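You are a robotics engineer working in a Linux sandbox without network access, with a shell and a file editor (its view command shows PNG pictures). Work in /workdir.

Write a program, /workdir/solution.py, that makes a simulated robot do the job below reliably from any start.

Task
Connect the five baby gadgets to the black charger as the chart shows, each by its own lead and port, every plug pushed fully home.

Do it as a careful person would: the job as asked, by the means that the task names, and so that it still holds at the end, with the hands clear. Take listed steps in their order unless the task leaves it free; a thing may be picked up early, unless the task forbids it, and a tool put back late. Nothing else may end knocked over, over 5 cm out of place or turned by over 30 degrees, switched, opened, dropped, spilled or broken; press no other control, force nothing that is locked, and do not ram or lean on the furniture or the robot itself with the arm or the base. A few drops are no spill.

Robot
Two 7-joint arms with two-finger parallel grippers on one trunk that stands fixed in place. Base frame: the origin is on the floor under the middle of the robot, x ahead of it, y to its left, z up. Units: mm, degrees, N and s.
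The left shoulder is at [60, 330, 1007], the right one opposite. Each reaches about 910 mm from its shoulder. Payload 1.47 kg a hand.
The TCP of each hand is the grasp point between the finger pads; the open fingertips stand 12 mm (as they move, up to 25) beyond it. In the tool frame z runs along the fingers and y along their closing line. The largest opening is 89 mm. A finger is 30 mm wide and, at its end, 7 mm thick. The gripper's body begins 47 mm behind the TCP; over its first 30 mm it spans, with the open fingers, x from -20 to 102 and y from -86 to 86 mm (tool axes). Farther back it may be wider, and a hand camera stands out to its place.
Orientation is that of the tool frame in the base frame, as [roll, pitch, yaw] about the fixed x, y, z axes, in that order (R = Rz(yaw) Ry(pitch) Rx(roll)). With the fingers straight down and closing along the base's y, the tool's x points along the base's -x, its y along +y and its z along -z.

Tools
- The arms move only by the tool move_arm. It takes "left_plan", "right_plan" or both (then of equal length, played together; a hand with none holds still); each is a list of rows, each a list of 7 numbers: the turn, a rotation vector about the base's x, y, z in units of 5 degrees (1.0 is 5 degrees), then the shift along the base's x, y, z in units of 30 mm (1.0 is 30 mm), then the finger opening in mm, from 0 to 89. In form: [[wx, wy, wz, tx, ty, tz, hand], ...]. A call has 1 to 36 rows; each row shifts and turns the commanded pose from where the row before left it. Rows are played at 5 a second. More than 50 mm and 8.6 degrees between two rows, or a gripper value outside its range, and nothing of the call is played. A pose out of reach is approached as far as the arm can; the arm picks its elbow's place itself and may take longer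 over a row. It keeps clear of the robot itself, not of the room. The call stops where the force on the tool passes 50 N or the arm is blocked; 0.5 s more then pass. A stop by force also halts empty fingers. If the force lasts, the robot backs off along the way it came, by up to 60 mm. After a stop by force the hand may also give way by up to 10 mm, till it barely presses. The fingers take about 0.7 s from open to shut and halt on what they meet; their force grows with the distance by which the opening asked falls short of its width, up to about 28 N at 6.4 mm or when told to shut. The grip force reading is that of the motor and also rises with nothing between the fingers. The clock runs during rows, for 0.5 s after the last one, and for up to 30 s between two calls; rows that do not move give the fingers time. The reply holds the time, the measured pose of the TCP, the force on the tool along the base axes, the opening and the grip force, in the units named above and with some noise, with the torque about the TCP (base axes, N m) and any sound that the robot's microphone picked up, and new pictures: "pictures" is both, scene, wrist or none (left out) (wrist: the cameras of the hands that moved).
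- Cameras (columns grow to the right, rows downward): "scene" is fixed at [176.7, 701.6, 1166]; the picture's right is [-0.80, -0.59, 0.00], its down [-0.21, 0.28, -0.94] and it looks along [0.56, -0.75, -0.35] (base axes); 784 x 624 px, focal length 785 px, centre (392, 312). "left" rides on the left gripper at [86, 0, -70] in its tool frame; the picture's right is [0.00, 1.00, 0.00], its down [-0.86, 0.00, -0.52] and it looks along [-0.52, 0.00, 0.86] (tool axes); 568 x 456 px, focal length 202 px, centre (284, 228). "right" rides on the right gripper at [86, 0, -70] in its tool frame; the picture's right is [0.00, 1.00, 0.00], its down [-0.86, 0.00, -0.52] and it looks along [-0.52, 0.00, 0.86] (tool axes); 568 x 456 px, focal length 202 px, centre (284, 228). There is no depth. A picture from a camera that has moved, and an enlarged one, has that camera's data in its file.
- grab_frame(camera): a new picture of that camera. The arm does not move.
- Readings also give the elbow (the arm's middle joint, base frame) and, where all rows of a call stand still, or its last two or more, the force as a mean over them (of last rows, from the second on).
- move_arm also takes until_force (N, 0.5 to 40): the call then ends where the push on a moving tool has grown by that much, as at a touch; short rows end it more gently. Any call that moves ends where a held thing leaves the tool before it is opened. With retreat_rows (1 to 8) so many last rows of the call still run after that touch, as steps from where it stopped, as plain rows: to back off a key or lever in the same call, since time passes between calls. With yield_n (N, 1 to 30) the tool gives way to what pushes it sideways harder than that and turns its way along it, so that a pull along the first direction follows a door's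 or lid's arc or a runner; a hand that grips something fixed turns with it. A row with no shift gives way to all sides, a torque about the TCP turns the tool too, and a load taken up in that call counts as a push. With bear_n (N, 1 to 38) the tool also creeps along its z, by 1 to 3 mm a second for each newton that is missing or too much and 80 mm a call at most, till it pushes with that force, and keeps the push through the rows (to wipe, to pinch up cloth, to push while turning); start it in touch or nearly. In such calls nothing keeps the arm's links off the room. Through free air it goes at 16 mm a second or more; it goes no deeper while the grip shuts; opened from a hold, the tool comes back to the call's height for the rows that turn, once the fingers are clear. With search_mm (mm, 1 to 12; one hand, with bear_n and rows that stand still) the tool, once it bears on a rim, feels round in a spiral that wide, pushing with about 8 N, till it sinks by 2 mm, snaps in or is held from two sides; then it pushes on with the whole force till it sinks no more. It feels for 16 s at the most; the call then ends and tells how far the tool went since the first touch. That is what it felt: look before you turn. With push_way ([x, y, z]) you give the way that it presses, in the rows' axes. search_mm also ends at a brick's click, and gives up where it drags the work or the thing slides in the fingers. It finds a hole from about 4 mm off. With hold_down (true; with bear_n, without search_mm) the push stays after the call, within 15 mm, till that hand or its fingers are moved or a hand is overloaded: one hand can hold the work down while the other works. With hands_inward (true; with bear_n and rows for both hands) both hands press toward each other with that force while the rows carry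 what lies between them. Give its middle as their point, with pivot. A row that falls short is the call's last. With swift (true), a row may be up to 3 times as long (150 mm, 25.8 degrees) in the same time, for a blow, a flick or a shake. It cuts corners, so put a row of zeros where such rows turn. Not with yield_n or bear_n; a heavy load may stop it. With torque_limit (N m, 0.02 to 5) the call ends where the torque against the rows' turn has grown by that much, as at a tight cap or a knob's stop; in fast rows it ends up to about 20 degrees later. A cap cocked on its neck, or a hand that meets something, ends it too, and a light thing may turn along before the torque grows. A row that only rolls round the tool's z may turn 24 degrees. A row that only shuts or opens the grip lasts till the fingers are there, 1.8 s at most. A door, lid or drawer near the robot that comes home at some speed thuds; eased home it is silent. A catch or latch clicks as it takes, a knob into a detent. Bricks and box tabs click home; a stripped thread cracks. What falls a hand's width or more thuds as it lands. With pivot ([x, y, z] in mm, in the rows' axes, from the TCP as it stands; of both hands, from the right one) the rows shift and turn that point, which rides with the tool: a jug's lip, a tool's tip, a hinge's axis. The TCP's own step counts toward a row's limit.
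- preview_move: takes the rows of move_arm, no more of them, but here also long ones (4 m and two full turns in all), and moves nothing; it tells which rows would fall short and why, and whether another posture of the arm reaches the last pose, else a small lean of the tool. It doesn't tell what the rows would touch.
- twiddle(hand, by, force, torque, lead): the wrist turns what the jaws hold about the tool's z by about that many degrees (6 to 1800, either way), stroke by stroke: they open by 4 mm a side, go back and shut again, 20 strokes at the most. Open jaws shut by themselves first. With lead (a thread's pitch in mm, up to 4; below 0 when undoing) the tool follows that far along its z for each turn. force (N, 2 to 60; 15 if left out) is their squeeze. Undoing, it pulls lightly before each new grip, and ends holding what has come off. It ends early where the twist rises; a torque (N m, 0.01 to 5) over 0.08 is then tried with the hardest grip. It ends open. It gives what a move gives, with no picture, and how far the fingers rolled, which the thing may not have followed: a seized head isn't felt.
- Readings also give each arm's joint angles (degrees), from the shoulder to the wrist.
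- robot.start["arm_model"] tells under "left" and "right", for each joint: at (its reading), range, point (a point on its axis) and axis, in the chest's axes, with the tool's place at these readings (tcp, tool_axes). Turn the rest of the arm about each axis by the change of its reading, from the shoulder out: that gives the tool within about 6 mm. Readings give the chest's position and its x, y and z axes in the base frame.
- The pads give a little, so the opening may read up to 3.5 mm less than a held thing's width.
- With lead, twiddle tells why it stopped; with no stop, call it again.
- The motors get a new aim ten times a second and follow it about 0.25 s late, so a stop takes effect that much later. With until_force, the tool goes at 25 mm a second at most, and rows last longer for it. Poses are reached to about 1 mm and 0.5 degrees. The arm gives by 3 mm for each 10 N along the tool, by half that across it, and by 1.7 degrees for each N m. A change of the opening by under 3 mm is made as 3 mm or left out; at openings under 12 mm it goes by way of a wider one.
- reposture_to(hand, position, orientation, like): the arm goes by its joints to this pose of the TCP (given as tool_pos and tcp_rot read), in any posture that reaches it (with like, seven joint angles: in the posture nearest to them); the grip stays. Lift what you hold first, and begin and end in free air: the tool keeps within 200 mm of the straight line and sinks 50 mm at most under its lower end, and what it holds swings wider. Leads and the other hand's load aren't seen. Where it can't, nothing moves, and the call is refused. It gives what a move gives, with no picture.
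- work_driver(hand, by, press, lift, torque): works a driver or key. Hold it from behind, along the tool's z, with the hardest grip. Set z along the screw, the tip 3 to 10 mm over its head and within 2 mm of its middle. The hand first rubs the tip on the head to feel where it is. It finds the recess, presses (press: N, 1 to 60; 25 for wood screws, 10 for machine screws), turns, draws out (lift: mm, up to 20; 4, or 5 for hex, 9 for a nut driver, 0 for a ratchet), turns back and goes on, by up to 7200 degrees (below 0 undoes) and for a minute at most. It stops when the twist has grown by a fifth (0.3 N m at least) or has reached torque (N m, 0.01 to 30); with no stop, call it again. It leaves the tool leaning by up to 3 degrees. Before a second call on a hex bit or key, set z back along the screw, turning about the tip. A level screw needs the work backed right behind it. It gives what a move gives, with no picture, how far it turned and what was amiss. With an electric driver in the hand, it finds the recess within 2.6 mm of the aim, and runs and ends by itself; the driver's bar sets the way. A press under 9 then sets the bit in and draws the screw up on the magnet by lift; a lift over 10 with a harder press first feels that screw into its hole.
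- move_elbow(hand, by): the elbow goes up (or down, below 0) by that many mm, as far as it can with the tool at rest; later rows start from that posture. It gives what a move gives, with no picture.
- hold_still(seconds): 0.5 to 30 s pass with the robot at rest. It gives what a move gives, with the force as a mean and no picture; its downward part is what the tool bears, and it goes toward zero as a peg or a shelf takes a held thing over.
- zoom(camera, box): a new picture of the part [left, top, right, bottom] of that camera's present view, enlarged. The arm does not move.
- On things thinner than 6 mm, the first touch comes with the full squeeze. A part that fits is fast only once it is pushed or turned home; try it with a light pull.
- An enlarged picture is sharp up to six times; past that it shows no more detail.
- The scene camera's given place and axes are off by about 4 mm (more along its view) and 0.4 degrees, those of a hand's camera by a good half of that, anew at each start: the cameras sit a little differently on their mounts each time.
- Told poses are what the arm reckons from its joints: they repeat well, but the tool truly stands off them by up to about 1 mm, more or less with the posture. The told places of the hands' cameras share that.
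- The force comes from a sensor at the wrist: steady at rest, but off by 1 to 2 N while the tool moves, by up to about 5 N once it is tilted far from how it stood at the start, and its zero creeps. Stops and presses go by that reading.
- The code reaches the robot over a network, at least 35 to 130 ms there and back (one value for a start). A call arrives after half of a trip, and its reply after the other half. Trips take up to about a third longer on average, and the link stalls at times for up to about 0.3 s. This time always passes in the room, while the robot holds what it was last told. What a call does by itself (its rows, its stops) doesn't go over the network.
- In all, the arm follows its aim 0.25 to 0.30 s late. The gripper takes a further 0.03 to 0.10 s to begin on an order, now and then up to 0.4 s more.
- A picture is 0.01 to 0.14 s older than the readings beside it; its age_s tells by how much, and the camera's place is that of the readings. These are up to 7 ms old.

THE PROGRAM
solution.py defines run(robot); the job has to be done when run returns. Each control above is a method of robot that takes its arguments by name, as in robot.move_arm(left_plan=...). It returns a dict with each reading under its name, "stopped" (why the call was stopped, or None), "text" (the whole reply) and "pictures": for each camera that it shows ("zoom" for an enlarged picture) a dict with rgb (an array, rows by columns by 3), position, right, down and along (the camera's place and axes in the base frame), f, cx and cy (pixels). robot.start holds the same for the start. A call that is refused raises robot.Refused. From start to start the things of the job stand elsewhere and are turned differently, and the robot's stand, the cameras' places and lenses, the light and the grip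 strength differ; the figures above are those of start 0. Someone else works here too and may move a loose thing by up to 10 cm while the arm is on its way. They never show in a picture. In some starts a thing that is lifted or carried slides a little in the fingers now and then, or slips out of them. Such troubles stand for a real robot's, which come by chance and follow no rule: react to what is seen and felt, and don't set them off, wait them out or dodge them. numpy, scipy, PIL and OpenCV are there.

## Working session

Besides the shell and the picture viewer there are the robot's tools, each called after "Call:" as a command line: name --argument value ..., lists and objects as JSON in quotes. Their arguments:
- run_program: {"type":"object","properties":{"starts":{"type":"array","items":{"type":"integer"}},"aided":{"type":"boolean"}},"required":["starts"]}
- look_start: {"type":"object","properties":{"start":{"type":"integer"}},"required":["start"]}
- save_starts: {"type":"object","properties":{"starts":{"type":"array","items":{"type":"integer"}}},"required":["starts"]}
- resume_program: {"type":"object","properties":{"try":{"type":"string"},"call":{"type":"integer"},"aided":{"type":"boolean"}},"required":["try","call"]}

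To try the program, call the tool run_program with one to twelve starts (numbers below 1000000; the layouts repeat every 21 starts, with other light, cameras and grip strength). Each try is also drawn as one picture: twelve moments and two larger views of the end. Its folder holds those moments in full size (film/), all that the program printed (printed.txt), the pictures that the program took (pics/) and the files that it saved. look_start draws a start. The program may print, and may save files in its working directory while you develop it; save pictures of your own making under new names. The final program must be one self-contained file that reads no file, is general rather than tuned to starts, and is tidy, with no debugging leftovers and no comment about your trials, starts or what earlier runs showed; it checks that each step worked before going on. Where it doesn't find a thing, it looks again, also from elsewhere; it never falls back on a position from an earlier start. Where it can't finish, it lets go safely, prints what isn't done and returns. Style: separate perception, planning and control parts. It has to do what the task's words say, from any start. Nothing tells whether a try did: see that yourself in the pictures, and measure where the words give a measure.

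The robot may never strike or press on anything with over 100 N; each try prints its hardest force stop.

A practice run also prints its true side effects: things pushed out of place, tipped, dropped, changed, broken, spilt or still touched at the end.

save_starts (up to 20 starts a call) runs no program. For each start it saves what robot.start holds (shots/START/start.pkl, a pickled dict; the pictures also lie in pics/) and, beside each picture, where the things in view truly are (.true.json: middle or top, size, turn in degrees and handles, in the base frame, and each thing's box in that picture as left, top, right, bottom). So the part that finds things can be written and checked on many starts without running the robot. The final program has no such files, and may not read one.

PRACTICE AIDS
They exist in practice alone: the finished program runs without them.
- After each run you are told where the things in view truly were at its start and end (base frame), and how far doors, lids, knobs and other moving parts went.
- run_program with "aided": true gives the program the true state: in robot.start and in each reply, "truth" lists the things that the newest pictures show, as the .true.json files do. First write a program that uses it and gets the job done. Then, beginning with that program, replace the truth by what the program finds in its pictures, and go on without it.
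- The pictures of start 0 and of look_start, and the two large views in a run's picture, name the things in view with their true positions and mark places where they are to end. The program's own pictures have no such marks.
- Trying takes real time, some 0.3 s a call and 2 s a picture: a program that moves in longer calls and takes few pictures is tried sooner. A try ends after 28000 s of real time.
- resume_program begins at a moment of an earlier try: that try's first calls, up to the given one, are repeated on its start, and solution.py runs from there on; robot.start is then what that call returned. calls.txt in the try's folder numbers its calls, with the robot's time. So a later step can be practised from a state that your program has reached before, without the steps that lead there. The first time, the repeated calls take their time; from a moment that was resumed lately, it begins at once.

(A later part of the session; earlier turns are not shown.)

```bash
cd /workdir; sed -n 380,720p src/p3_planning.py
```

```text
    def totals(self, troubles):
        """The trouble in all for each order of the open leads."""
        @cache
        def least(lead, before):
            return reduce(np.minimum, troubles[lead](before).values())

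        return {order: sum(least(lead, frozenset(order[:index])) for index, lead in enumerate(order))
                for order in permutations(self.open)}

    def best_drag(self, lead):
        """The drag of a lead that leaves the least trouble in all, its own included, and that trouble."""
        loose = [end for end in lead.ends if end in self.places]
        cord = self.table_map.points(lead.colour)
        cord = cord[np.unique(cord // 16, axis=0, return_index=True)[1]]
        to_plug = cKDTree([self.places[end] for end in loose]).query(cord)[0]
        cord = cord[(to_plug > 40) & (to_plug < 190)]
        if len(cord) == 0:
            return None, np.inf
        steps = np.array([(x, y) for x in range(-90, 91, 15) for y in range(-200, 201, 20) if np.hypot(x, y) > 25])
        grips, shifts = np.repeat(cord, len(steps), axis=0), np.tile(steps, (len(cord), 1))
        goals = grips + shifts
        others = {other: obstacle for other, obstacle in self.now.items() if other is not lead}
        legs = [point for other in self.now for end in other.ends if end.home for point in hanging_leg(end)]
        effort = (0.55 + 0.2 * lead.moves + 0.001 * np.linalg.norm(shifts, axis=1) + self.awkwardness(lead, grips)
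                  + self.awkwardness(lead, goals) + 1.5 * nearness(np.linspace(grips, goals, 8), legs, 20).max(axis=0)
                  + ramp(-self.bench.depth(grips), -56, 12))
        for other, obstacle in others.items():
            effort += (2 * obstacle.crowding(grips) + 0.5 * obstacle.crowding(goals)
                       + 1.5 * nearness(grips, self.table_map.points(other.colour), 4)
                       + self.entanglement(lead, other, self.crossings))
        places = {}
        for end in lead.ends:
            if end in loose:
                piece = np.linalg.norm(self.places[end] - grips, axis=1)
                offset = self.places[end] - goals
                distance = np.maximum(np.linalg.norm(offset, axis=1), 1)
                trailed = goals + offset * np.minimum(piece / distance, 1)[:, None]
                # A short piece of cord is stiff enough to push its plug along; a long one may bow.
                pushed = self.places[end] + shifts
                places[end] = np.where(piece[:, None] < 90, pushed, trailed)
                effort += (piece >= 90) * ramp(piece - distance, 30, 120) + self.remoteness(places[end])
                effort += 0.5 * np.minimum(self.remoteness(pushed), 1)
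                effort += 0.5 * sum(obstacle.crowding(places[end]) for obstacle in others.values())
            elif end.home:
                piece = np.minimum(lead.length - np.linalg.norm(self.places[loose[0]] - grips, axis=1),
                                   1.25 * np.linalg.norm(end.seat[:2] - grips, axis=1) + 20)
                effort += ramp(np.linalg.norm(goals - end.seat[:2], axis=1) - piece, -70, 15)
        crossings = {pair: 1.0 for pair in self.crossings if lead not in pair}
        troubles = {**self.troubles, lead: self.trouble(lead, places, self.now, crossings)}
        totals = effort + reduce(np.minimum, self.totals(troubles).values())
        best = totals.argmin()
        return Drag(lead, grips[best], shifts[best]), totals[best]

    def best_lift(self, lead):
        """As best_drag, for lifting a lead that is loose at both ends, with nothing on it, and laying it straight."""
        if not all(end in self.places for end in lead.ends) or any(lower is lead for _, lower in self.crossings):
            return None, np.inf
        ends = sorted(lead.ends, key=lambda end: -self.places[end][1])
        grips = np.array([self.places[end] for end in ends])
        length = np.linalg.norm(grips[0] - grips[1]) + np.clip(self.table_map.slack(lead.colour, *grips) - 1.5, 0, 30)
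        straight = np.linspace((0, length / 2), (0, -length / 2), 60)
        depths, ys, slants = (part.ravel() for part in np.meshgrid(
            np.arange(70, TABLE_DEPTH - 10, 8), self.bench.middle + np.arange(-360, 361, 20),
            (0, 3, -3, 7, -7, 12, -12)))
        layings = Layings(np.column_stack([self.bench.face(ys) - depths, ys]), slants)
        cords = layings.laid(straight)
        others = [other for other in self.now if other is not lead]
        effort = (0.3 + 0.2 * lead.moves + 0.0003 * np.abs(ys - grips[:, 1].mean())
                  + ramp(grips[1, 1] - grips[0, 1], -LEAST_HAND_GAP, 10) + self.remoteness(cords - (10, 0)).max(axis=0))
        for side, grip, goal in zip((1, -1), grips[:, None], cords[[0, -1]]):
            effort += self.awkwardness(lead, grip) + overreach(side, grip) + overreach(side, goal)
            effort += ramp(-self.bench.depth(goal), -72, 12)
            effort += sum(0.7 * self.now[other].crowding(grip) + 0.5 * self.now[other].crowding(goal)
                          for other in others)
        crossings = {pair: 1.0 for pair in self.crossings if lead not in pair}
        for other in others:
            crossings[lead, other] = nearness(cords[::2], self.table_map.points(other.colour), 7).max(axis=0)
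            effort += 0.8 * crossings[lead, other]
        now = {**self.now, lead: LaidObstacle([(straight, 14, 0.35), (straight[[0, -1]], 25, 1.0)], layings=layings)}
        troubles = {other: self.trouble(other, self.loose_places(other), now, crossings) for other in self.open}
        troubles[lead] = self.trouble(lead, dict(zip(ends, cords[[0, -1]])), now, crossings)
        totals = effort + reduce(np.minimum, self.totals(troubles).values())
        best = totals.argmin()
        return Lift(lead, grips, cords[[0, -1], best], slants[best]), totals[best]

    def fetch(self, lead, end):
        """How a plug that hangs over the table's edge is laid back, with its cord stretched out to either side."""
        other, y = lead.other(end), self.places[end][1]
        anchor, reach = (bend(other), lead.tether - 15) if other.home else (self.places[other], lead.length - 40)
        options = []
        for side, depth in product((1, -1), range(100, 161, 15)):
            x = self.bench.face(anchor[1]) - depth
            goal = np.array([[x, anchor[1] + side * np.sqrt(reach ** 2 - (x - anchor[0]) ** 2)]])
            trouble = (self.awkwardness(lead, goal) + abs(depth - STAGING_DEPTH) / 100
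                       + 0.002 * abs(goal[0, 1] - (end.seat[1] if other.home else y))
                       + sum(obstacle.crowding(goal) for each, obstacle in self.now.items() if each is not lead))
            options.append((trouble[0], (*goal[0], self.bench.table + 50, -90 * side, -20, 0)))
        edge = np.array([self.bench.face(y) - TABLE_DEPTH, y, self.bench.table])
        return Fetch(lead, edge, [np.array(goal) for _, goal in sorted(options)])

    def laying_pose(self, lead, connection, plug, way, turn):
        """A free place to lay a plug down, after these shares of the way and of the turn to its socket."""
        offsets = np.array([(ahead, aside) for ahead in range(-40, 51, 10) for aside in range(-60, 61, 10)])
        springback = np.array([(0, 0), (0, 20), (0, -20), (15, 0), (-15, 0)])[:, None]
        y, yaw = plug[1] + way * (connection.seat[1] - plug[1]), (1 - turn) * plug[3]
        places = offsets + (self.bench.face(y) - STAGING_DEPTH, y)
        costs = 0.003 * np.linalg.norm(offsets, axis=1)
        # The cord of a plug that points ahead bows out behind it, which takes slack and room on the table.
        bow = max(1 - abs(yaw) / 90, 0)
        if lead.is_tied:
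            reach = np.linalg.norm(places - bend(lead.other(connection)), axis=1)
            costs += ramp(reach + 70 * bow, lead.tether - 25, 20) + ramp(self.bench.depth(places), 140, 40)
        else:
            costs += ramp(self.bench.depth(places) + 105 * bow, TABLE_DEPTH - 30, 15)
        for obstacle in (obstacle for other, obstacle in self.now.items() if other is not lead):
            costs += obstacle.crowding(places + springback).mean(axis=0)
            if obstacle.loop is not None:
                costs += 0.6 * obstacle.encloses(places)
        return np.array([*places[costs.argmin()], plug[2], yaw, 0, 0])

    def staging_poses(self, lead, connection, plug):
        """Where a plug can be laid down for the other arm, the most useful first."""
        turns = (1, 0.6, 0.3, 0) if lead.is_tied or abs(connection.seat[1] - plug[1]) < 150 else (0, 0.3, 0.6, 1)
        return [self.laying_pose(lead, connection, plug, way, turn)
                for way, turn in (*product([1], turns), (0.5, 0), (0.5, 0.6))]

    def regripping_pose(self, lead, connection, plug):
        """Where a plug that sits badly in the fingers is laid down: before its socket if its lead is tied,
        else about as it lay."""
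        share = float(lead.is_tied)
        return self.laying_pose(lead, connection, plug, share, share)

    def next_action(self):
        """The connection to make next, or a fetch, drag or lift that is better done first."""
        for lead, end in product(self.open, self.places):
            other = lead.other(end)
            if end in lead.ends and self.bench.depth(self.places[end]) > TABLE_DEPTH + 5 and lead.fetches < MOST_FETCHES \
                    and (other.home or other in self.places):
                return self.fetch(lead, end)
        totals = self.totals(self.troubles)
        order = min(totals, key=totals.get)
        note("order", totals[order], *[f"{lead.colour[0]}:" + "/".join(f"{e.size[0]}{v[0]:.1f}" for e, v in self.troubles[lead](order[:i]).items()) for i, lead in enumerate(order)], *[u.colour[0] + ">" + l.colour[0] for u, l in self.crossings])  #DEV
        first = self.troubles[order[0]](())
        options = [(min(first, key=first.get), totals[order][0])]
        options += [best(lead) for lead in self.open if lead.moves < MOST_MOVES
                    for best in (self.best_lift, self.best_drag)]
        note("  options", *[f"{type(a).__name__[0]}{a.lead.colour[0]}{v:.2f}" for a, v in options[1:] if v < options[0][1] + 0.3])  #DEV
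        return min(options, key=lambda option: option[1])[0]


# ---------------------------------------------------------------------------------------------
# Planning: grasps and paths
# ---------------------------------------------------------------------------------------------

# The hand leans back from the gadgets, which are taller than the charger. More tilt reaches farther but grips less.
GRASP_TILTS = {"large": (7.0, 12.0), "small": (12.0,)}
UTMOST_TILT = 17.0
FETCH_TILT = 32.0
PLUG_STICKS_OUT = 4.5
CARRY_HEIGHT = 82.0
LIFT_HEIGHT = 90.0
STAND_OFF = 30.0
# How far the arm aims beyond the plug's seat in a hard push.
PUSH_STRAIN = 20.0


@dataclass
class Grasp:
    pose: np.ndarray
    opening: float
    cost: float
    over_cord: bool


def raised(pose, by):
    """The pose, lifted the way that the hand leans sideways."""
    return shifted(pose, *(by * frame(yaw=pose[3], roll=pose[5])[:3, 2]))


def hand_hull(pose, opening):
    """The outermost points of a hand."""
    half = opening / 2
    profile = [(15, half + 7, -FINGER_REACH), (15, half + 18, 20), (12, half + 28, 28), (12, half + 37, 35),
               (12, 0.5 * half + 50, 38), (12, 0.6 * half + 57, 41), (20, 53, 47), (20, 53, 110)]
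    points = [(fore * x, side * y, z) for x, y, z in profile for fore in (1, -1) for side in (1, -1)]
    points += [(x, side * 20, z) for x, z in ((58, 80), (-108, 63)) for side in (1, -1)]
    return transform(frame(*pose), points)


def pose_around(plug, opening, tilt, lean, floor):
    """The hand's pose with the plug between its fingers and their lowest corner at floor."""
    front = transform(frame(tilt=tilt), (FINGER_HALF_WIDTH, 0, -FINGER_REACH))
    leaning = frame(*plug[:4], 0, lean)
    pose = pose_of(leaning @ frame(PLUG_LENGTH / 2 - PLUG_STICKS_OUT - front[0], 0, -front[2], tilt=tilt), plug[3])
    return raised(pose, (floor - hand_hull(pose, opening)[:, 2].min()) / leaning[2, 2])


def plan_grasp(thing, width, tilt, bench, cords=(), plugs=()):
    """The best way to put the fingers round a plug or a cord of that width; None if there is no room.

    cords and plugs are points on those of the other leads.
    """
    def under_fingers(points, opening):
        x, y = ((np.reshape(points, (-1, 2)) - thing[:2]) @ frame(yaw=thing[3])[:2, :2]).T
        middle = PLUG_LENGTH / 2 - PLUG_STICKS_OUT - FINGER_HALF_WIDTH
        return np.sum((np.abs(x - middle) < FINGER_HALF_WIDTH + 1) & (np.abs(y) < opening / 2 + FINGER_THICKNESS + 1))

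    options = []
    for lean in (0, 4, -4, 8, -8, 12, -12, 16, -16):
        for play in (12, 8, 5):
            opening = width + play + 6 * abs(np.sin(np.radians(lean)))
            pose = pose_around(thing, opening, tilt, lean, bench.table)
            if bench.clearance(hand_hull(pose, opening)) > 2.5 and under_fingers(plugs, opening) < 12:
                covered = under_fingers(cords, opening)
                cost = 0.5 * (abs(lean) + np.sqrt(covered) + under_fingers(plugs, opening)) + 0.2 * (12 - play)
                options.append(Grasp(pose, opening, cost, covered > 25))
    return min(options, key=lambda grasp: grasp.cost, default=None)


def other_leads(table_map, colour):
    """Points on the cords, and points on the plugs, of all leads but this one."""
    others = [other for other in LEAD_COLOURS if other != colour]
    plugs = [transform(frame(*plug.pose), (x, y, 0))[:2] for other in others for plug in table_map.plugs(other)
             for x in range(-14, 22) for y in np.arange(1 - plug.breadth / 2, plug.breadth / 2)]
    return np.concatenate([table_map.points(other) for other in others]), plugs


def plan_cord_grasp(table_map, colour, point, heading, bench):
    """The grasp of a lead's bare cord next to a point, with about that yaw; None if there is none."""
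    piece = table_map.cord_near(colour, point)
    if piece is None:
        return None
    cord = np.array([*piece[0], bench.table + CORD_THICKNESS / 2, unwrap(piece[1], heading, 180), 0, 0])
    return plan_grasp(cord, CORD_THICKNESS, 0, bench, *other_leads(table_map, colour))


def plan_lifting_grasp(table_map, colour, point, heading, bench):
    """The upright grasp of a lead's plug next to a point, with about that yaw; None if there is none."""
    seen = table_map.plug_near(colour, point)
    if seen is None:
        return None
    plug = np.array([*seen.pose[:3], unwrap(seen.pose[3], heading, 180), 0, 0])
    return plan_grasp(plug, seen.breadth, 0, bench, *other_leads(table_map, colour))


def drag_goal(pose, shift, bench):
    """The pose, shifted as far as the gadgets leave room, with the fingertips above the loose plugs."""
    goal = shifted(pose, *shift, PLUG_THICKNESS + 2)
    return shifted(goal, x=min(bench.clearance(hand_hull(goal, CORD_THICKNESS + 12)) - 3, 0))


def lifting_paths(poses, lift, bench):
    """The ways of two hands, from the poses in which they hold a lead's plugs to just above their new places."""
    paths = []
    for pose, grip, goal in zip(poses, lift.grips, lift.goals):
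        end = drag_goal(shifted(pose, yaw=unwrap(90 + lift.slant, pose[3], 180) - pose[3]), goal - grip, bench)
        paths.append([raised(pose, LIFT_HEIGHT), raised(end, LIFT_HEIGHT - end[2] + pose[2]), end])
    return paths


def fetching_path(plug, goal, edge):
    """The way of a hand that leans back from the table, takes a hanging plug and brings it to the goal pose."""
    grasp = pose_of(frame(*plug, tilt=FETCH_TILT) @ frame(z=FINGER_REACH - 13))
    grasp[0] = min(grasp[0], edge[0] - 32 + 20 * (plug[2] < edge[2] - 50))
    clear = np.array([min(grasp[0], edge[0] - 50), *grasp[1:]])
    above = np.array([*clear[:2], edge[2] + CARRY_HEIGHT, 0, 5, 0])
    return [shifted(grasp, x=-32), grasp, clear, above, shifted(goal, z=above[2] - goal[2]), goal]


def rolling_paths(plug, bench):
    """The ways in which the fingertips can take a plug that stands on its side and lay it on its broad face."""
    def rolled(yaw, angle, height):
        start = pose_around(shifted(plug, yaw=yaw), PLUG_THICKNESS, 0, 0, bench.table + 7.5)
        hand = np.linalg.inv(frame(*plug[:4])) @ frame(*start)
        pose = pose_of(frame(*plug[:4], 0, angle) @ hand, start[3])
        return shifted(pose, z=bench.table + height - hand_hull(pose, PLUG_THICKNESS + 8)[:, 2].min())

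    # It is turned farther than needed at first, so that the whole lead turns over with it.
    steps = ((0, 150), (0, 7.5), (0, 25), (45, 22), (80, 14), (54, 14), (54, -3))
    paths = [[rolled(yaw, way * angle, height) for angle, height in steps] for yaw in (0, 180) for way in (1, -1)]
    return [path for path in paths if min(bench.clearance(hand_hull(pose, PLUG_THICKNESS + 12)) for pose in path) > 2.5]


def plug_in_socket(position, yaw, gap):
    """The frame of a plug that is lined up with a socket, with that gap before its body."""
    return frame(*position, yaw) @ frame(-PLUG_LENGTH / 2 - gap)


def unwound_yaw(lead, connection, yaw):
    """The plug's yaw, counted so that turning it to zero lays its cord in a plain bow."""
    return unwrap(yaw, 45 * np.sign(connection.seat[1] - lead.other(connection).seat[1]))


def strain(side, pose):
    """How hard an arm finds a pose: 0 where it is easy, about 1 and more at its limits."""
    wrist = transform(frame(*pose), (0, 0, WRIST_BEHIND_HAND))[:2] - SHOULDER * [1, side]
    last_joint = side * (pose[3] - np.degrees(np.arctan2(wrist[1], wrist[0]))) - 180
    return max(np.linalg.norm(wrist) - WRIST_REACH + 50, 0) / 50 + max(abs(last_joint) - 170, 0) / 40


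def ways_to_reach(paths):
    """(side, path) for the paths with whole turns added to their yaw, the easiest first."""
    ways = [(side, [shifted(pose, yaw=turn) for pose in path])
            for path in paths for side in (1, -1) for turn in (-360, 0, 360)]
    costs = [np.mean([strain(side, pose) - 3e-5 * side * pose[1] for pose in path]) for side, path in ways]
    return [ways[index] for index in np.argsort(costs, kind="stable") if costs[index] < 2]


def carry_path(start, goal, bench):
    """From near the table up, over what is plugged in already, and down to the goal."""
    def above(pose):
        return np.array([min(pose[0], bench.face(pose[1]) - 80), pose[1], bench.table + CARRY_HEIGHT, *pose[3:]])

    return [above(start), above(goal), goal]


def moving_path(plug, grasp, goals, bench):
    """Roughly the whole way of a hand, from high above a lying plug to where that plug has the goal frames."""
    hand = np.linalg.inv(frame(*plug)) @ frame(*grasp.pose)
    poses = [pose_of(goal @ hand, plug[3] / 2) for goal in goals]
    return [raised(grasp.pose, 170), grasp.pose, *carry_path(grasp.pose, poses[0], bench), *poses[1:]]


def connecting_path(plug, grasp, socket, bench):
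    goals = [plug_in_socket(socket.position, bench.yaw, gap) for gap in (STAND_OFF + 10, -PUSH_STRAIN)]
    return moving_path(plug, grasp, goals, bench)
```

```bash
cd /workdir; cat src/p4_control.py src/devtail.py
```

```text
# ---------------------------------------------------------------------------------------------
# Control
# ---------------------------------------------------------------------------------------------

# The most that a row shifts and turns.
BRISK, CAREFUL, SLOW, CREEP = (42, 8.2), (24, 7), (5, 3), (2, 1)
ROUGH_PREVIEW = (120, 45)
ROWS_PER_CALL = 36
# N for each mm that the arm is held back, along a plug and across it.
STIFFNESS_ALONG, STIFFNESS_ACROSS = 2.2, 4.0
# A harder push makes a plug slide in the fingers.
HARDEST_GRIPPED_PUSH = 32.0
HARDEST_SHOVE = 43.0
# A harder pull on a cord moves the things that it is wound round or plugged into.
HARDEST_TUG = 4.0
# Aside and up from where a socket seems to be.
PROBES = ((0, 0), (0, 0.7), (0, -0.7), (0.8, 0.3), (-0.8, 0.3), (0, 1.5), (0, -1.5), (1.6, 0), (-1.6, 0))


def rows_between(start, end, opening, count):
    frames = [frame(*pose) for pose in np.linspace(start, end, count + 1)]
    return [[*(Rotation.from_matrix(b[:3, :3] @ a[:3, :3].T).as_rotvec(degrees=True) / 5).tolist(),
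             *((b[:3, 3] - a[:3, 3]) / 30).tolist(), float(opening)] for a, b in zip(frames, frames[1:])]


def row_count(start, end, pace):
    change = np.subtract(end, start)
    return int(max(1, np.ceil(np.linalg.norm(change[:3]) / pace[0]), np.ceil(np.abs(change[3:]).sum() / pace[1])))


def rows_in_step(paths, pace):
    """{arm: rows} that take the arms of {arm: path} through their poses together."""
    plans = {arm: [] for arm in paths}
    for legs in zip(*(zip([arm.pose, *path], path) for arm, path in paths.items())):
        count = max(row_count(start, end, pace) for start, end in legs)
        for arm, (start, end) in zip(paths, legs):
            plans[arm] += rows_between(start, end, arm.opening, count)
    return plans


def play(plans, **options):
    """Plays the rows of {arm: rows} together, in as many calls as they take."""
    robot = next(iter(plans)).robot
    for first in range(0, max(map(len, plans.values())), ROWS_PER_CALL):
        parts = {f"{arm.name}_plan": rows[first:first + ROWS_PER_CALL] for arm, rows in plans.items()}
        try:
            reply = robot.move_arm(**parts, **options)
        except robot.Refused as refusal:
            raise Setback(f"a move was refused ({refusal})") from refusal
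        for arm in plans:
            arm.reply = reply
            arm.heard_snap |= "snap" in reply["text"]
        if reply["stopped"]:
            break


def can_follow(paths):
    """Whether the arms of {arm: path} reach all of their poses."""
    robot = next(iter(paths)).robot
    plans = {f"{arm.name}_plan": rows for arm, rows in rows_in_step(paths, ROUGH_PREVIEW).items()}
    try:
        text = robot.preview_move(**plans)["text"]
    except robot.Refused:
        note("  preview refused")  #DEV
        return False
    if "fall short" in text: note("  preview", text[:260])  #DEV
    return "fall short" not in text


def move_together(goals, settle=0):
    """Moves each arm of {arm: pose} at once; gives the arms that did not arrive."""
    plans = rows_in_step({arm: [goal] for arm, goal in goals.items()}, BRISK)
    play({arm: rows + arm.still_rows(settle) for arm, rows in plans.items()})
    return [arm for arm, goal in goals.items() if not arm.arrived(goal)]


def carry(paths):
    """Moves what the hands of {arm: path} hold, and gives way if its lead catches on anything."""
    widths = {arm: arm.width for arm in paths}
    for poses in zip(*paths.values()):
        goals, starts = dict(zip(paths, poses)), {arm: arm.pose for arm in paths}
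        for last in (False, True):
            play(rows_in_step({arm: [goal] for arm, goal in goals.items()}, CAREFUL), until_force=HARDEST_TUG)
            caught = [arm for arm, goal in goals.items() if not arm.ran_to(goal)]
            for arm in caught: note("  carry stopped", arm.pose, arm.read("ft_force"), arm.width, arm.reply["stopped"])  #DEV
            if any(arm.width < 0.6 * width for arm, width in widths.items()):
                raise Setback("it slipped out of the fingers")
            if not caught:
                break
            if last:
                for arm, start in starts.items():
                    back = start - arm.pose
                    arm.press(arm.pose + back * min(30 / max(np.linalg.norm(back[:3]), 1), 1))
                raise Caught("its lead caught on something")


class Arm:
    """One arm with its gripper and camera. Its pose is the one that it was last told to hold."""

    def __init__(self, robot, name):
        self.robot, self.name = robot, name
        self.side = 1 if name == "left" else -1
        self.correction = np.eye(4)
        self.opening = WIDE_OPEN
        self.reply = robot.start
        self.heard_snap = False
        self.table_touches = []
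        self.pose = np.zeros(6)
        self.take_bearing()

    def read(self, quantity):
        return np.array(self.reply[f"{self.name}_{quantity}"], float)

    def measured(self, near_yaw):
        matrix = frame(*self.read("tool_pos"))
        matrix[:3, :3] = Rotation.from_euler("xyz", self.read("tcp_rot"), degrees=True).as_matrix() @ TOOL_TO_HAND
        return pose_of(matrix, near_yaw)

    def take_bearing(self):
        """Sets the pose from the readings, with the yaw counted as the last joint is wound."""
        self.pose = self.measured(self.side * (self.read("joint angles")[6] + 180))

    @property
    def width(self):
        return float(self.read("grip_width"))

    @property
    def is_contorted(self):
        first, second, third = self.read("joint angles")[:3]
        return second < 0 or max(abs(first), abs(third)) > 100

    def rows(self, path, pace):
        return rows_in_step({self: path}, pace)[self]

    def still_rows(self, count):
        return [[0.0] * 6 + [float(self.opening)]] * count

    def ran_to(self, goal):
        """Takes over the outcome of rows that lead to the goal; tells whether all were played."""
        if self.reply["stopped"]:
            self.take_bearing()
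            return False
        self.pose = np.array(goal, float)
        return True

    def arrived(self, goal, within=15):
        """As ran_to, for a hand in free air, whose readings then set the reckoned pose right."""
        error = self.measured(goal[3]) - goal
        if self.reply["stopped"] or np.abs(error).max() > 2.5: note("  short", self.name, np.array(goal), error, str(self.reply["stopped"])[:90], self.read("ft_force"), self.read("joint angles"))  #DEV
        if not self.ran_to(goal):
            return False
        self.pose += error * (1.0 if np.abs(error).max() > 2 else 0.5)
        return np.abs(error[:3]).max() < within and np.abs(error[3:]).max() < max(6, 0.4 * within)

    def move(self, *path, pace=BRISK, opening=None, settle=0, within=15):
        """Moves through free air."""
        self.opening = self.opening if opening is None else opening
        for _ in range(2):
            play({self: self.rows(path, pace) + self.still_rows(settle)})
            if self.arrived(path[-1], within):
                return
            # A call also ends at a pose out of reach, and where empty fingers part from a thing that they touched.
            if not self.reply["stopped"]:
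                path = path[1:] or path
            elif "held thing" not in str(self.reply["stopped"]):
                break
        raise Setback(f"the {self.name} hand did not get where it should")

    def press(self, *path, pace=SLOW):
        """Moves where something may hold the hand back by a few millimetres."""
        play({self: self.rows(path, pace)})
        if not self.ran_to(path[-1]):
            note("  press stopped", self.reply["stopped"])  #DEV
            raise Setback(f"the {self.name} hand was stopped")

    def feel(self, *path, force, pace):
        """Moves along the path till something pushes back; tells whether anything did."""
        play({self: self.rows(path, pace)}, until_force=force)
        return not self.ran_to(path[-1])

    def grip(self, opening):
        self.opening = opening
        play({self: self.still_rows(2)})

    def close(self, width):
        """Shuts the fingers on a thing of that width; a leaning hand sinks so that they stay low."""
        lower = shifted(self.pose, z=-(self.opening - width) / 2 * abs(np.sin(np.radians(self.pose[5]))))
        self.opening = 0
        self.press(self.pose, lower, lower)

    def land(self, grasp, spare_cords):
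        """Lowers the open fingers on either side of a plug or a cord till they touch the table.

        With spare_cords they then rise above any cord that they would otherwise jam as they close.
        """
        self.move(raised(grasp.pose, 30), opening=grasp.opening, pace=CAREFUL)
        self.move(raised(grasp.pose, 16), pace=CAREFUL, within=3)
        touched = self.feel(raised(grasp.pose, -4), force=3, pace=CREEP)
        floor = np.median([0.5, *self.table_touches])
        height = self.read("tool_pos")[2] - grasp.pose[2] if touched else floor
        note("  touch", touched, height, floor, self.read("ft_force"), grasp)  #DEV
        if height > floor + CORD_THICKNESS + 1.5:
            raise Setback("the fingers came down on something")
        if not grasp.over_cord and height < floor + 2.5:
            self.table_touches.append(height)
        if grasp.over_cord and spare_cords:
            height = max(height, floor + CORD_THICKNESS - 0.3)
        self.press(shifted(grasp.pose, z=height + 0.5), pace=CREEP)

    def reposture(self, pose):
        """Goes to the pose by the joints, into the plain posture with the elbow up; tells whether it could."""
        hand = frame(*pose)
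        wrist = transform(hand, (0, 0, WRIST_BEHIND_HAND))[:2] - SHOULDER * [1, self.side]
        inward = -self.side * np.degrees(np.arctan2(wrist[1], wrist[0]))
        like = [inward + 10, 20, -10, 105, 0, 55, np.clip(self.side * pose[3] + inward - 180, -170, 170)]
        orientation = Rotation.from_matrix(hand[:3, :3] @ TOOL_TO_HAND).as_euler("xyz", degrees=True)
        try:
            self.reply = self.robot.reposture_to(hand=self.name, position=[float(v) for v in pose[:3]],
                                                 orientation=orientation.tolist(), like=[float(v) for v in like])
        except self.robot.Refused:
            note("  reposture refused")  #DEV
            return False
        note("  reposture", self.name, self.read("joint angles"), self.reply["t"])  #DEV
        self.take_bearing()
        return True

    def look(self, point=None, zoom=1.0):
        """A picture from the hand's camera, enlarged about a point of the room."""
        if point is None:
            picture = self.robot.grab_frame(camera=self.name)["pictures"][self.name]
        else:
            whole = self.robot.start["pictures"][self.name]
            camera = frame(*self.pose) @ self.correction @ CAMERA_MOUNT
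            middle = View(None, camera, None, whole["f"], np.array([whole["cx"], whole["cy"]])).project(point)
            half = PICTURE_SIZE / zoom / 2
            middle = np.clip(middle, half, PICTURE_SIZE - half)
            box = [int(round(edge)) for edge in (*(middle - half), *(middle + half))]
            picture = self.robot.zoom(camera=self.name, box=box)["pictures"]["zoom"]
        return View.from_picture(picture, self.correction)


class Hold:
    """A plug between an arm's fingers."""

    def __init__(self, arm, colour, shape, in_hand):
        self.arm, self.colour, self.shape, self.in_hand = arm, colour, shape, in_hand
        self.tilt = arm.pose[4]

    @property
    def plug(self):
        return pose_of(frame(*self.arm.pose) @ frame(*self.in_hand), self.arm.pose[3])

    @property
    def fingertip(self):
        """The fingers' front corner, in the plug's frame."""
        return transform(np.linalg.inv(frame(*self.in_hand)), (FINGER_HALF_WIDTH, 0, -FINGER_REACH))

    @property
    def sticks_out(self):
        """How far the plug's body stands out ahead of the fingers."""
        return PLUG_LENGTH / 2 - self.fingertip[0]

    @property
    def is_sound(self):
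        """Whether the plug sits well enough in the fingers to be pushed home."""
        lean = -self.in_hand[4] - self.tilt
        return 1.5 < self.sticks_out < 12 and self.in_hand[2] > -FINGER_REACH - 3.5 and -5 < lean < 14

    def hand_for(self, plug_frame, near_yaw):
        return pose_of(plug_frame @ np.linalg.inv(frame(*self.in_hand)), near_yaw)

    def measure(self, view):
        """Finds the plug's pose in the hand from a picture; tells whether that is clear and about as before."""
        excess = self.arm.width - self.shape.width
        if not -1.5 < excess < 3:
            note("  width", self.arm.width)  #DEV
            raise Setback("the fingers are not closed on the plug alone")
        square = excess < 0.3
        expected = self.in_hand * (1, 0, 1, 0, 1, not square)
        self.in_hand, support = fit_held_plug(view, self.colour, self.shape, expected, square)
        note("  held", self.arm.width, "was", expected, "is", self.in_hand, support); dump("held", view=view, colour=self.colour, shape=self.shape, was=expected, pose=self.in_hand, width=self.arm.width)  #DEV
        if support < 0.35:
            raise Setback("the plug can't be made out between the fingers")
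        return support > 0.75 and np.linalg.norm((self.in_hand - expected)[:3]) < 1.8


class Insertion:
    """Pushes a held plug into the socket ahead of it, in steps that give way to the sides."""

    def __init__(self, hold, tip_length):
        self.hold, self.arm, self.tip_length = hold, hold.arm, tip_length
        self.unloaded = self.arm.read("ft_force")
        self.rim = None
        self.stretched = False
        self.arm.heard_snap = False

    @property
    def push(self):
        return self.unloaded[0] - self.arm.read("ft_force")[0]

    @property
    def side_load(self):
        return self.arm.read("ft_force")[1:] - self.unloaded[1:]

    @property
    def progress(self):
        return self.arm.read("tool_pos")[0]

    def step(self, ahead):
        load = self.side_load * (self.push > 1.5)
        give = np.sign(load) * np.clip((np.abs(load) - 0.7) / STIFFNESS_ACROSS, 0, 1)
        self.arm.press(shifted(self.arm.pose, ahead, *give))
        self.stretched = "out of reach" in self.arm.reply["text"]
        if self.stretched:
            self.arm.pose = shifted(self.arm.measured(self.arm.pose[3]), x=self.push / STIFFNESS_ALONG)
        self.trace.append(f"{self.progress % 100:.1f}/{self.push:.0f}/{self.side_load[0]:.0f},{self.side_load[1]:.0f}" + "*" * self.arm.heard_snap)  #DEV

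    def advance(self, force, travel):
        """Steps on till the push has that force, the hand has gone that far or the plug snaps in."""
        end = self.progress + travel
        self.trace = []  #DEV
        for _ in range(30):
            if self.push > force or self.progress > end or self.arm.heard_snap:
                break
            self.step(2.2)
            if self.stretched:
                note("  stretched")  #DEV
                break
        note("  adv", force, *self.trace); self.trace = []  #DEV

    def ease(self, force):
        """Takes the strain out of the arm, but for that push."""
        self.arm.press(shifted(self.arm.measured(self.arm.pose[3]), x=force / STIFFNESS_ALONG))
        self.trace.append(f"e{self.progress % 100:.1f}/{self.push:.0f}/{self.side_load[0]:.0f},{self.side_load[1]:.0f}")  #DEV

    def find_opening(self):
        """Sets the tip on the socket, here and there round the aim; tells whether it has sunk in."""
        aim = self.arm.pose
        for aside, up in PROBES:
            if aside or up:
                note("  feel", aside, up)  #DEV
                self.ease(0)
                self.arm.press(shifted(aim, y=aside, z=up), shifted(aim, y=aside, z=up))
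            self.advance(1.5, 14)
            self.rim = self.progress
            self.advance(12, 1.0)
            if self.progress > self.rim + 0.8 or self.arm.heard_snap:
                return True
        return False

    def push_on(self, force, travel):
        """Pushes till the plug snaps in and goes no farther; tells whether it did."""
        self.advance(force, travel)
        for _ in range(4 * self.arm.heard_snap):
            before = self.progress
            if self.push < force + 3:
                self.step(1.8)
            if self.progress - before < 0.3:
                break
        self.ease(1)
        note("  push", self.arm.heard_snap, "", *self.trace, self.arm.width)  #DEV
        return self.arm.heard_snap

    def is_stuck(self):
        """Whether a light pull finds the plug held by the socket."""
        self.ease(-5)
        stuck = self.push < -1.5
        self.ease(0)
        note("  stuck", stuck, *self.trace)  #DEV
        return stuck

    def regrip(self):
        """Lets a plug that is part of the way in line up with its socket; tells whether it is held again."""
        arm, width = self.arm, self.hold.shape.width
        arm.grip(width + 6)
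        arm.press(shifted(arm.pose, x=min(self.rim + 0.5 * self.tip_length - arm.pose[0], 0)))
        arm.grip(0)
        note("  again", arm.width)  #DEV
        return arm.width > width - 2

    def shove(self):
        """Lets go of a plug that is part of the way in, and pushes it on from behind."""
        arm = self.arm
        arm.grip(arm.width + 8)
        arm.press(shifted(arm.pose, x=-PLUG_LENGTH - 9, z=-1 - self.hold.fingertip[2]))
        arm.grip(SLEEVE_THICKNESS + 2)
        return self.push_on(HARDEST_SHOVE, 30)

    def run(self):
        """Pushes the plug in; tells whether the socket has it now. Only a snap says that it is fully home."""
        if not self.find_opening():
            return False
        if self.push_on(HARDEST_GRIPPED_PUSH, self.tip_length + 20):
            return True
        if not self.is_stuck():
            return False
        for _ in range(3):
            if not self.regrip():
                raise Setback("it came out of its socket")
            if self.push_on(HARDEST_GRIPPED_PUSH, self.tip_length + 20):
                return True
        self.shove()
        return True


import pickle as _pk, io as _io, sys as _sys, base64 as _b64, traceback as _tb
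np.set_printoptions(suppress=True, linewidth=250, precision=1)
CAP = 1300
_S = dict(n=0, calls=0, t=0)
def _plain(o):
    if isinstance(o, (list, tuple)): return [_plain(x) for x in o]
    if isinstance(o, dict): return {k: _plain(v) for k, v in o.items()}
    if isinstance(o, View): return dict(_c='View', **{**vars(o), 'rgb': cv2.imencode('.png', o.rgb, [cv2.IMWRITE_PNG_COMPRESSION, 1])[1]})
    if hasattr(o, '__dataclass_fields__'): return dict(_c=type(o).__name__, **_plain(vars(o)))
    return o
def note(*a):
    with open('log.txt', 'a') as f: print(f"[{_S['calls']} {_S['t']:.0f}s]", *[round(x, 2) if isinstance(x, float) else x for x in a], file=f)
def mark(s): note('  @', s)
def dump(name, **k):
    _S['n'] += 1; _pk.dump(_plain(k), open('d%03d_%s.pkl' % (_S['n'], name), 'wb')); note('    dump', _S['n'], name)
def extra(r): return [x for x in r['text'].split('\n') if not x.startswith(('left_', 'right_', 'chest', 't:'))]
def _state(job):
    ix = lambda k: [i for i, s in enumerate(job.bench.sockets) if s is k][0]
    return dict(corr={s: a.correction.tolist() for s, a in job.arms.items()}, table=float(job.bench.table), sockets=[(s.position.tolist(), s.kind) for s in job.bench.sockets],
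                leads=[(l.colour, float(l.length), [(c.size, ix(c.socket), c.home) for c in l.ends]) for l in job.leads])
def checkpoint(job):
    with open('states.txt', 'a') as f: print(_S['calls'], repr(_state(job)), file=f)
    note('== checkpoint')
    if _S['t'] > CAP: raise SystemError('time cap')
def restore(job):
    if RESUME is None: return False
    for s, c in RESUME['corr'].items(): job.arms[s].correction = np.array(c)
    job.bench = Bench(RESUME['table'], [Socket(np.array(p), k) for p, k in RESUME['sockets']]); so = job.bench.sockets
    job.leads = [Lead(c, tuple(Connection(c, z, so[i], h, h) for z, i, h in ends), n) for c, n, ends in RESUME['leads']]
    return True
class _Proxy:
    def __init__(s, r): s._r = r; s.start = dict(r.start); s.Refused = r.Refused
    def __getattr__(s, n):
        f = getattr(s._r, n)
        def g(**k):
            try: r = f(**k)
            finally: _S['calls'] += 1
            _S['t'] = r.get('t', _S['t']) or _S['t']
            if 'heard' in r.get('text', '') and 'heard: snap\n' not in r['text']+'\n': note('  HEARD', [x for x in r['text'].split('\n') if 'heard' in x])
            return r
        return g
_run = run
_print = print
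def print(*a, **k):
    if 'file' not in k: note('PRINT', *a)
    _print(*a, **k)
def run(robot):
    p = _Proxy(robot)
    if RESUME is not None:
        p.start['pictures'] = {h: dict(f=202.2, cx=284.0, cy=228.0) for h in ('left', 'right')}
        if 'left_tool_pos' not in p.start: p.start.update({k: v for k, v in robot.hold_still(seconds=0.5).items() if k != 'pictures'})
    try: _run(p)
    except SystemError: note('PRINT time cap')
    except Exception:
        note(_tb.format_exc()); raise
```

```bash
cd /workdir; cat dev.py | head -60; ls runs/036_start355 runs/037_start355; grep -n "Fetch\|hanging\|took\|short\|PRINT\|preview\|carry" runs/036_start355/log.txt | head -40;  grep -n "Fetch\|hanging\|took\|short\|PRINT\|preview\|carry" runs/037_start355/log.txt | head -40; cat kin.py | head -60
```

```text
from util import L,glob,bgr,mont
import json,time,pickle
import sys
for _f in sorted(glob.glob('src/p[0-9]*.py')): exec(compile(open(_f).read(),_f,'exec'))
np.set_printoptions(suppress=True,linewidth=170,precision=2)
def truth(s):
    T={}
    for f in glob.glob(f'shots/{s%21}/pics/*.true.json'):
        for t in json.load(open(f))['things']: T[t['name']]=t
    return T
PAL=dict(red=(0,0,255),yellow=(0,255,255),green=(0,255,0),blue=(255,80,0),purple=(255,0,255))
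def drawmap(m,k=1):
    a=np.ascontiguousarray(m.rgb[...,::-1].astype(np.uint8)); b=np.zeros_like(a)
    for c in PAL: b[m.masks[c]]=PAL[c]
    b=cv2.resize(b,None,fx=k,fy=k,interpolation=0); a=cv2.resize(a,None,fx=k,fy=k)
    for c in PAL:
        for s in m.plugs(c):
            u=(s.pose[:2]-m.origin)[::-1]*k; d=np.array([np.sin(np.radians(s.pose[3])),np.cos(np.radians(s.pose[3]))])*25*k
            cv2.arrowedLine(b,tuple(u.astype(int)),tuple((u+d).astype(int)),(255,255,255),1)
    return a[::-1,::-1].copy(),b[::-1,::-1].copy()
def note(*a): pass
def dump(*a,**k): pass
def _un(o):
    if isinstance(o,list): return [_un(x) for x in o]
    if isinstance(o,dict):
        d={k:_un(v) for k,v in o.items() if k!='_c'}
        if o.get('_c')=='View': d['rgb']=cv2.imdecode(d['rgb'],1)
        if '_c' in o:
            x=object.__new__(globals()[o['_c']]); vars(x).update(d); return x
        return d
    return o
def D(run,n=None):
    if n is not None: run=glob.glob(f'runs/{run}*/d{n:03d}_*.pkl')[0]
    return _un(L(run))
def up(v,gamma=1):
    im=v.rgb[::-1,::-1,::-1].copy()
    return im if gamma==1 else (255*(im/255.)**gamma).astype(np.uint8)
def overlay(v,edges,pose,col=(255,255,255),im=None):
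    im=up(v,0.75) if im is None else im
    B=frame(*pose); P=edges(transform(np.linalg.inv(B),v.eye))[0]
    for u in PICTURE_SIZE-v.project(transform(B,P))-0.5: cv2.circle(im,tuple(np.round(u*16).astype(int)),14,col,-1,cv2.LINE_AA,4)
    return im
runs/036_start355:
calls.txt
d001_survey.pkl
d002_hanging.pkl
d003_survey.pkl
d004_hanging.pkl
d005_survey.pkl
d006_hanging.pkl
d007_survey.pkl
d008_hanging.pkl
d009_survey.pkl
d010_survey.pkl
d011_survey.pkl
d012_survey.pkl
d013_survey.pkl
film
film.png
log.txt
pics
printed.txt
solution.py
states.txt

runs/037_start355:
calls.txt
d001_survey.pkl
d002_hanging.pkl
d003_fetching.pkl
d004_row.pkl
d005_survey.pkl
d006_row.pkl
d007_row.pkl
d008_row.pkl
d009_row.pkl
d010_survey.pkl
d011_lost.pkl
d012_survey.pkl
d013_lost.pkl
d014_survey.pkl
d015_row.pkl
d016_row.pkl
d017_row.pkl
d018_row.pkl
film
film.png
log.txt
pics
printed.txt
solution.py
states.txt
6:[9 259s] pick Fetch blue left [489.9 299.1 739.8] [589.9 -14.9 784.8  90.    0.    0. ]
7:[14 266s]     dump 2 hanging
8:[14 266s]   hanging [451.5 313.  523.5]
9:[15 268s]   short left [393.2 313.  531.8   0.   45.    0. ] [ -9.5  23.3 174.3   0.3  -0.1   0. ] None [ 0.  -0.2  0.1] [  70.6  -68.7 -126.7  166.  -175.1   47.8  -88.8]
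10:[16 269s]   short left [393.2 313.  531.8   0.   45.    0. ] [ -9.3  22.2 172.4   0.2  -0.1   0.1] None [-0.1 -0.3  0.3] [  61.4  -80.2 -131.9  166.1 -175.3   49.2 -105. ]
11:[18 272s] PRINT blue lead: the left hand did not get where it should
17:[27 282s] pick Fetch blue left [489.9 305.1 739.8] [589.9 -14.9 784.8  90.    0.    0. ]
18:[32 288s]     dump 4 hanging
19:[32 288s]   hanging [451.6 313.  523.2]
20:[33 290s]   short left [393.4 313.  531.5   0.   45.    0. ] [ -9.6  26.  174.    0.   -0.1   0.1] None [ 0.5 -0.8  0.5] [  67.9  -71.2 -127.8  165.7 -175.2   47.2  -93.1]
21:[34 291s]   short left [393.4 313.  531.5   0.   45.    0. ] [ -8.7  26.3 171.4   0.   -0.    0. ] None [ 0.2 -0.5  0. ] [  59.9  -81.1 -132.5  165.5 -175.3   48.  -107.1]
22:[36 294s] PRINT blue lead: the left hand did not get where it should
28:[44 301s] pick Fetch blue left [489.9 296.1 739.8] [589.9 -14.9 784.8  90.    0.    0. ]
29:[49 310s]     dump 6 hanging
30:[49 310s]   hanging [451.3 313.  523.4]
31:[50 312s]   short left [393.  313.  531.7   0.   45.    0. ] [ -9.   19.7 169.8   0.   -0.3   0. ] None [-0.2 -0.2  0.1] [  64.6  -77.9 -131.   165.7 -175.5   49.4 -100.9]
32:[51 313s]   short left [393.  313.  531.7   0.   45.    0. ] [ -7.3  19.6 165.5  -0.1  -0.7  -0.3] None [ 0.2 -0.2  0. ] [  65.   -78.9 -131.5  164.9 -175.1   49.4 -101.5]
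33:[53 316s] PRINT blue lead: the left hand did not get where it should
39:[62 326s] pick Fetch blue left [489.9 299.1 739.8] [589.9 -14.9 784.8  90.    0.    0. ]
40:[67 333s]     dump 8 hanging
41:[67 333s]   hanging [451.  313.1 524.5]
42:[68 335s]   short left [392.7 313.1 532.7   0.   45.    0. ] [ -9.2  22.6 174.5   0.   -0.    0. ] None [ 0.3 -0.3  0.2] [  73.4  -64.8 -125.3  165.9 -175.3   47.   -83.5]
43:[69 336s]   short left [392.7 313.1 532.7   0.   45.    0. ] [ -7.8  22.5 171.6  -0.1  -0.1   0.1] None [ 0.  -0.3  0.1] [  66.   -74.9 -129.3  165.8 -175.2   48.3  -97.4]
44:[71 339s] PRINT blue lead: the left hand did not get where it should
54:[87 370s]   took 2.5
68:[118 421s]   took 2.9
77:[139 456s]   took 2.9
86:[160 492s]   took 2.5
88:[168 503s] PRINT time cap
6:[9 259s] pick Fetch blue left [489.9 299.1 739.8] [589.9 -14.9 789.8  90.  -20.    0. ]
7:[14 266s]     dump 2 hanging
8:[14 266s]   hanging [470.9 308.9 729.8]
10:[18 271s]   took 2.9
11:[21 288s]   carry stopped [554.6  61.9 821.9  69.  -14.   -0.2] [ 0.   0.5 -0.3] 2.9 stopped in row 14 (left hand): the force on the tool changed by as much as was asked; the commanded pose now lies on the row's line, as far along as the tool got
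12:[22 292s]   carry stopped [586.7  -8.1 821.4  88.2 -19.3   0.1] [-0.2  0.5 -0.3] 2.9 stopped in row 4 (left hand): the force on the tool changed by as much as was asked; the commanded pose now lies on the row's line, as far along as the tool got
13:[25 300s] PRINT blue lead: its lead caught on something
18:[39 322s]   short left [639.3 175.8 788.8   0.   25.    0. ] [-19.3  -4.3  91.6  -0.1   2.1   0. ] stopped in row 8 (left hand): the force on the tool passed its limit at 57 N (the readings [-1.4 -1.1  1.9] [ -20.9   18.7   37.7  121.5  -47.7   23.2 -126.3]
19:[39 322s] PRINT the left hand did not get where it should
20:[40 323s]   short left [608.6 171.5 902.7  -0.1  27.1   0. ] [ 0.1  3.3 -1.2 -0.1 -0.2  0.2] None [ 0.3 -0.2  0.3] [ -24.3   14.1   41.4  123.9  -41.2   24.2 -131.4]
29:[54 345s]   took 2.5
30:[57 352s]   carry stopped [558.4 133.  785.7 189.1  -0.3  -0.3] [ 0.2 -0.7 -0.1] 2.5 stopped in row 4 (left hand): the force on the tool changed by as much as was asked; the commanded pose now lies on the row's line, as far along as the tool got
31:[58 353s]   carry stopped [558.2 135.2 786.  189.2  -0.5   0. ] [ 0.7 -1.4  0.4] 2.5 stopped in row 1 (left hand): the force on the tool changed by as much as was asked; the commanded pose now lies on the row's line, as far along as the tool got
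32:[59 355s] PRINT blue lead: its lead caught on something
42:[100 395s] PRINT not all sockets were found again
52:[111 415s] PRINT blue lead: it is no longer where it was
61:[121 431s] PRINT blue lead: it is no longer where it was
70:[136 454s]   took 3.6
71:[139 459s]   carry stopped [563.7 149.2 785.6 134.3  -0.3  -0.1] [-1.  -2.   0.4] 3.2 stopped in row 3 (left hand): the force on the tool changed by as much as was asked; the commanded pose now lies on the row's line, as far along as the tool got
72:[140 461s]   carry stopped [563.  151.7 784.8 134.2  -0.3  -0.3] [-1.3 -1.4  0.7] 3.2 stopped in row 1 (left hand): the force on the tool changed by as much as was asked; the commanded pose now lies on the row's line, as far along as the tool got
73:[141 463s] PRINT blue lead: its lead caught on something
83:[182 503s] PRINT not all sockets were found again
85:[182 503s] PRINT time cap
import numpy as np, pickle
from scipy.spatial.transform import Rotation as Rot
from scipy.optimize import least_squares
from base1 import ori
M=pickle.load(open('shots/0/start.pkl','rb'))['arm_model']
def rod(a,t):
    K=np.array([[0,-a[2],a[1]],[a[2],0,-a[0]],[-a[1],a[0],0]])
    return np.eye(3)+np.sin(t)*K+(1-np.cos(t))*K@K
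def fk(h,q):
    m=M[h]; R=np.eye(3); t=np.zeros(3); pts=[]
    for i in range(7):
        a=np.array(m['axis'][i]); a/=np.linalg.norm(a); p=np.array(m['point'][i])
        pts.append(R@p+t+[0,0,1007])
        Ri=rod(a,np.radians(q[i]-m['at'][i])); t=t+R@(p-Ri@p); R=R@Ri
    return R@np.array(m['tcp'])+t+[0,0,1007],R@np.array(m['tool_axes']).T,pts
def ik(h,p,R,q0,w=0.01):
    lo,hi=np.array(M[h]['range']).T
    def f(q):
        a,A,_=fk(h,q)
        return np.r_[a-p,np.degrees(Rot.from_matrix(A@R.T).as_rotvec())*4,w*(q-q0)]
    s=least_squares(f,np.clip(q0,lo+.1,hi-.1),bounds=(lo,hi))
    return s.x,np.linalg.norm(s.fun[:6])
if __name__=='__main__':
    print(fk('left',[13.9, 32.8, -7.0, 98.7, 5.1, 48.9, -175.3])[:2])
    for tilt in (15,25):
      for p in ([714,160,800],[714,72,800],[664,215,800],[664,110,800],[664,72,800]):
        q,e=ik('left',np.array(p),ori(0,tilt),np.array([20,30,0,95,0,40,170.]))
        print(tilt,p,q.round(),round(e,1),fk('left',q)[2][3].round())
```

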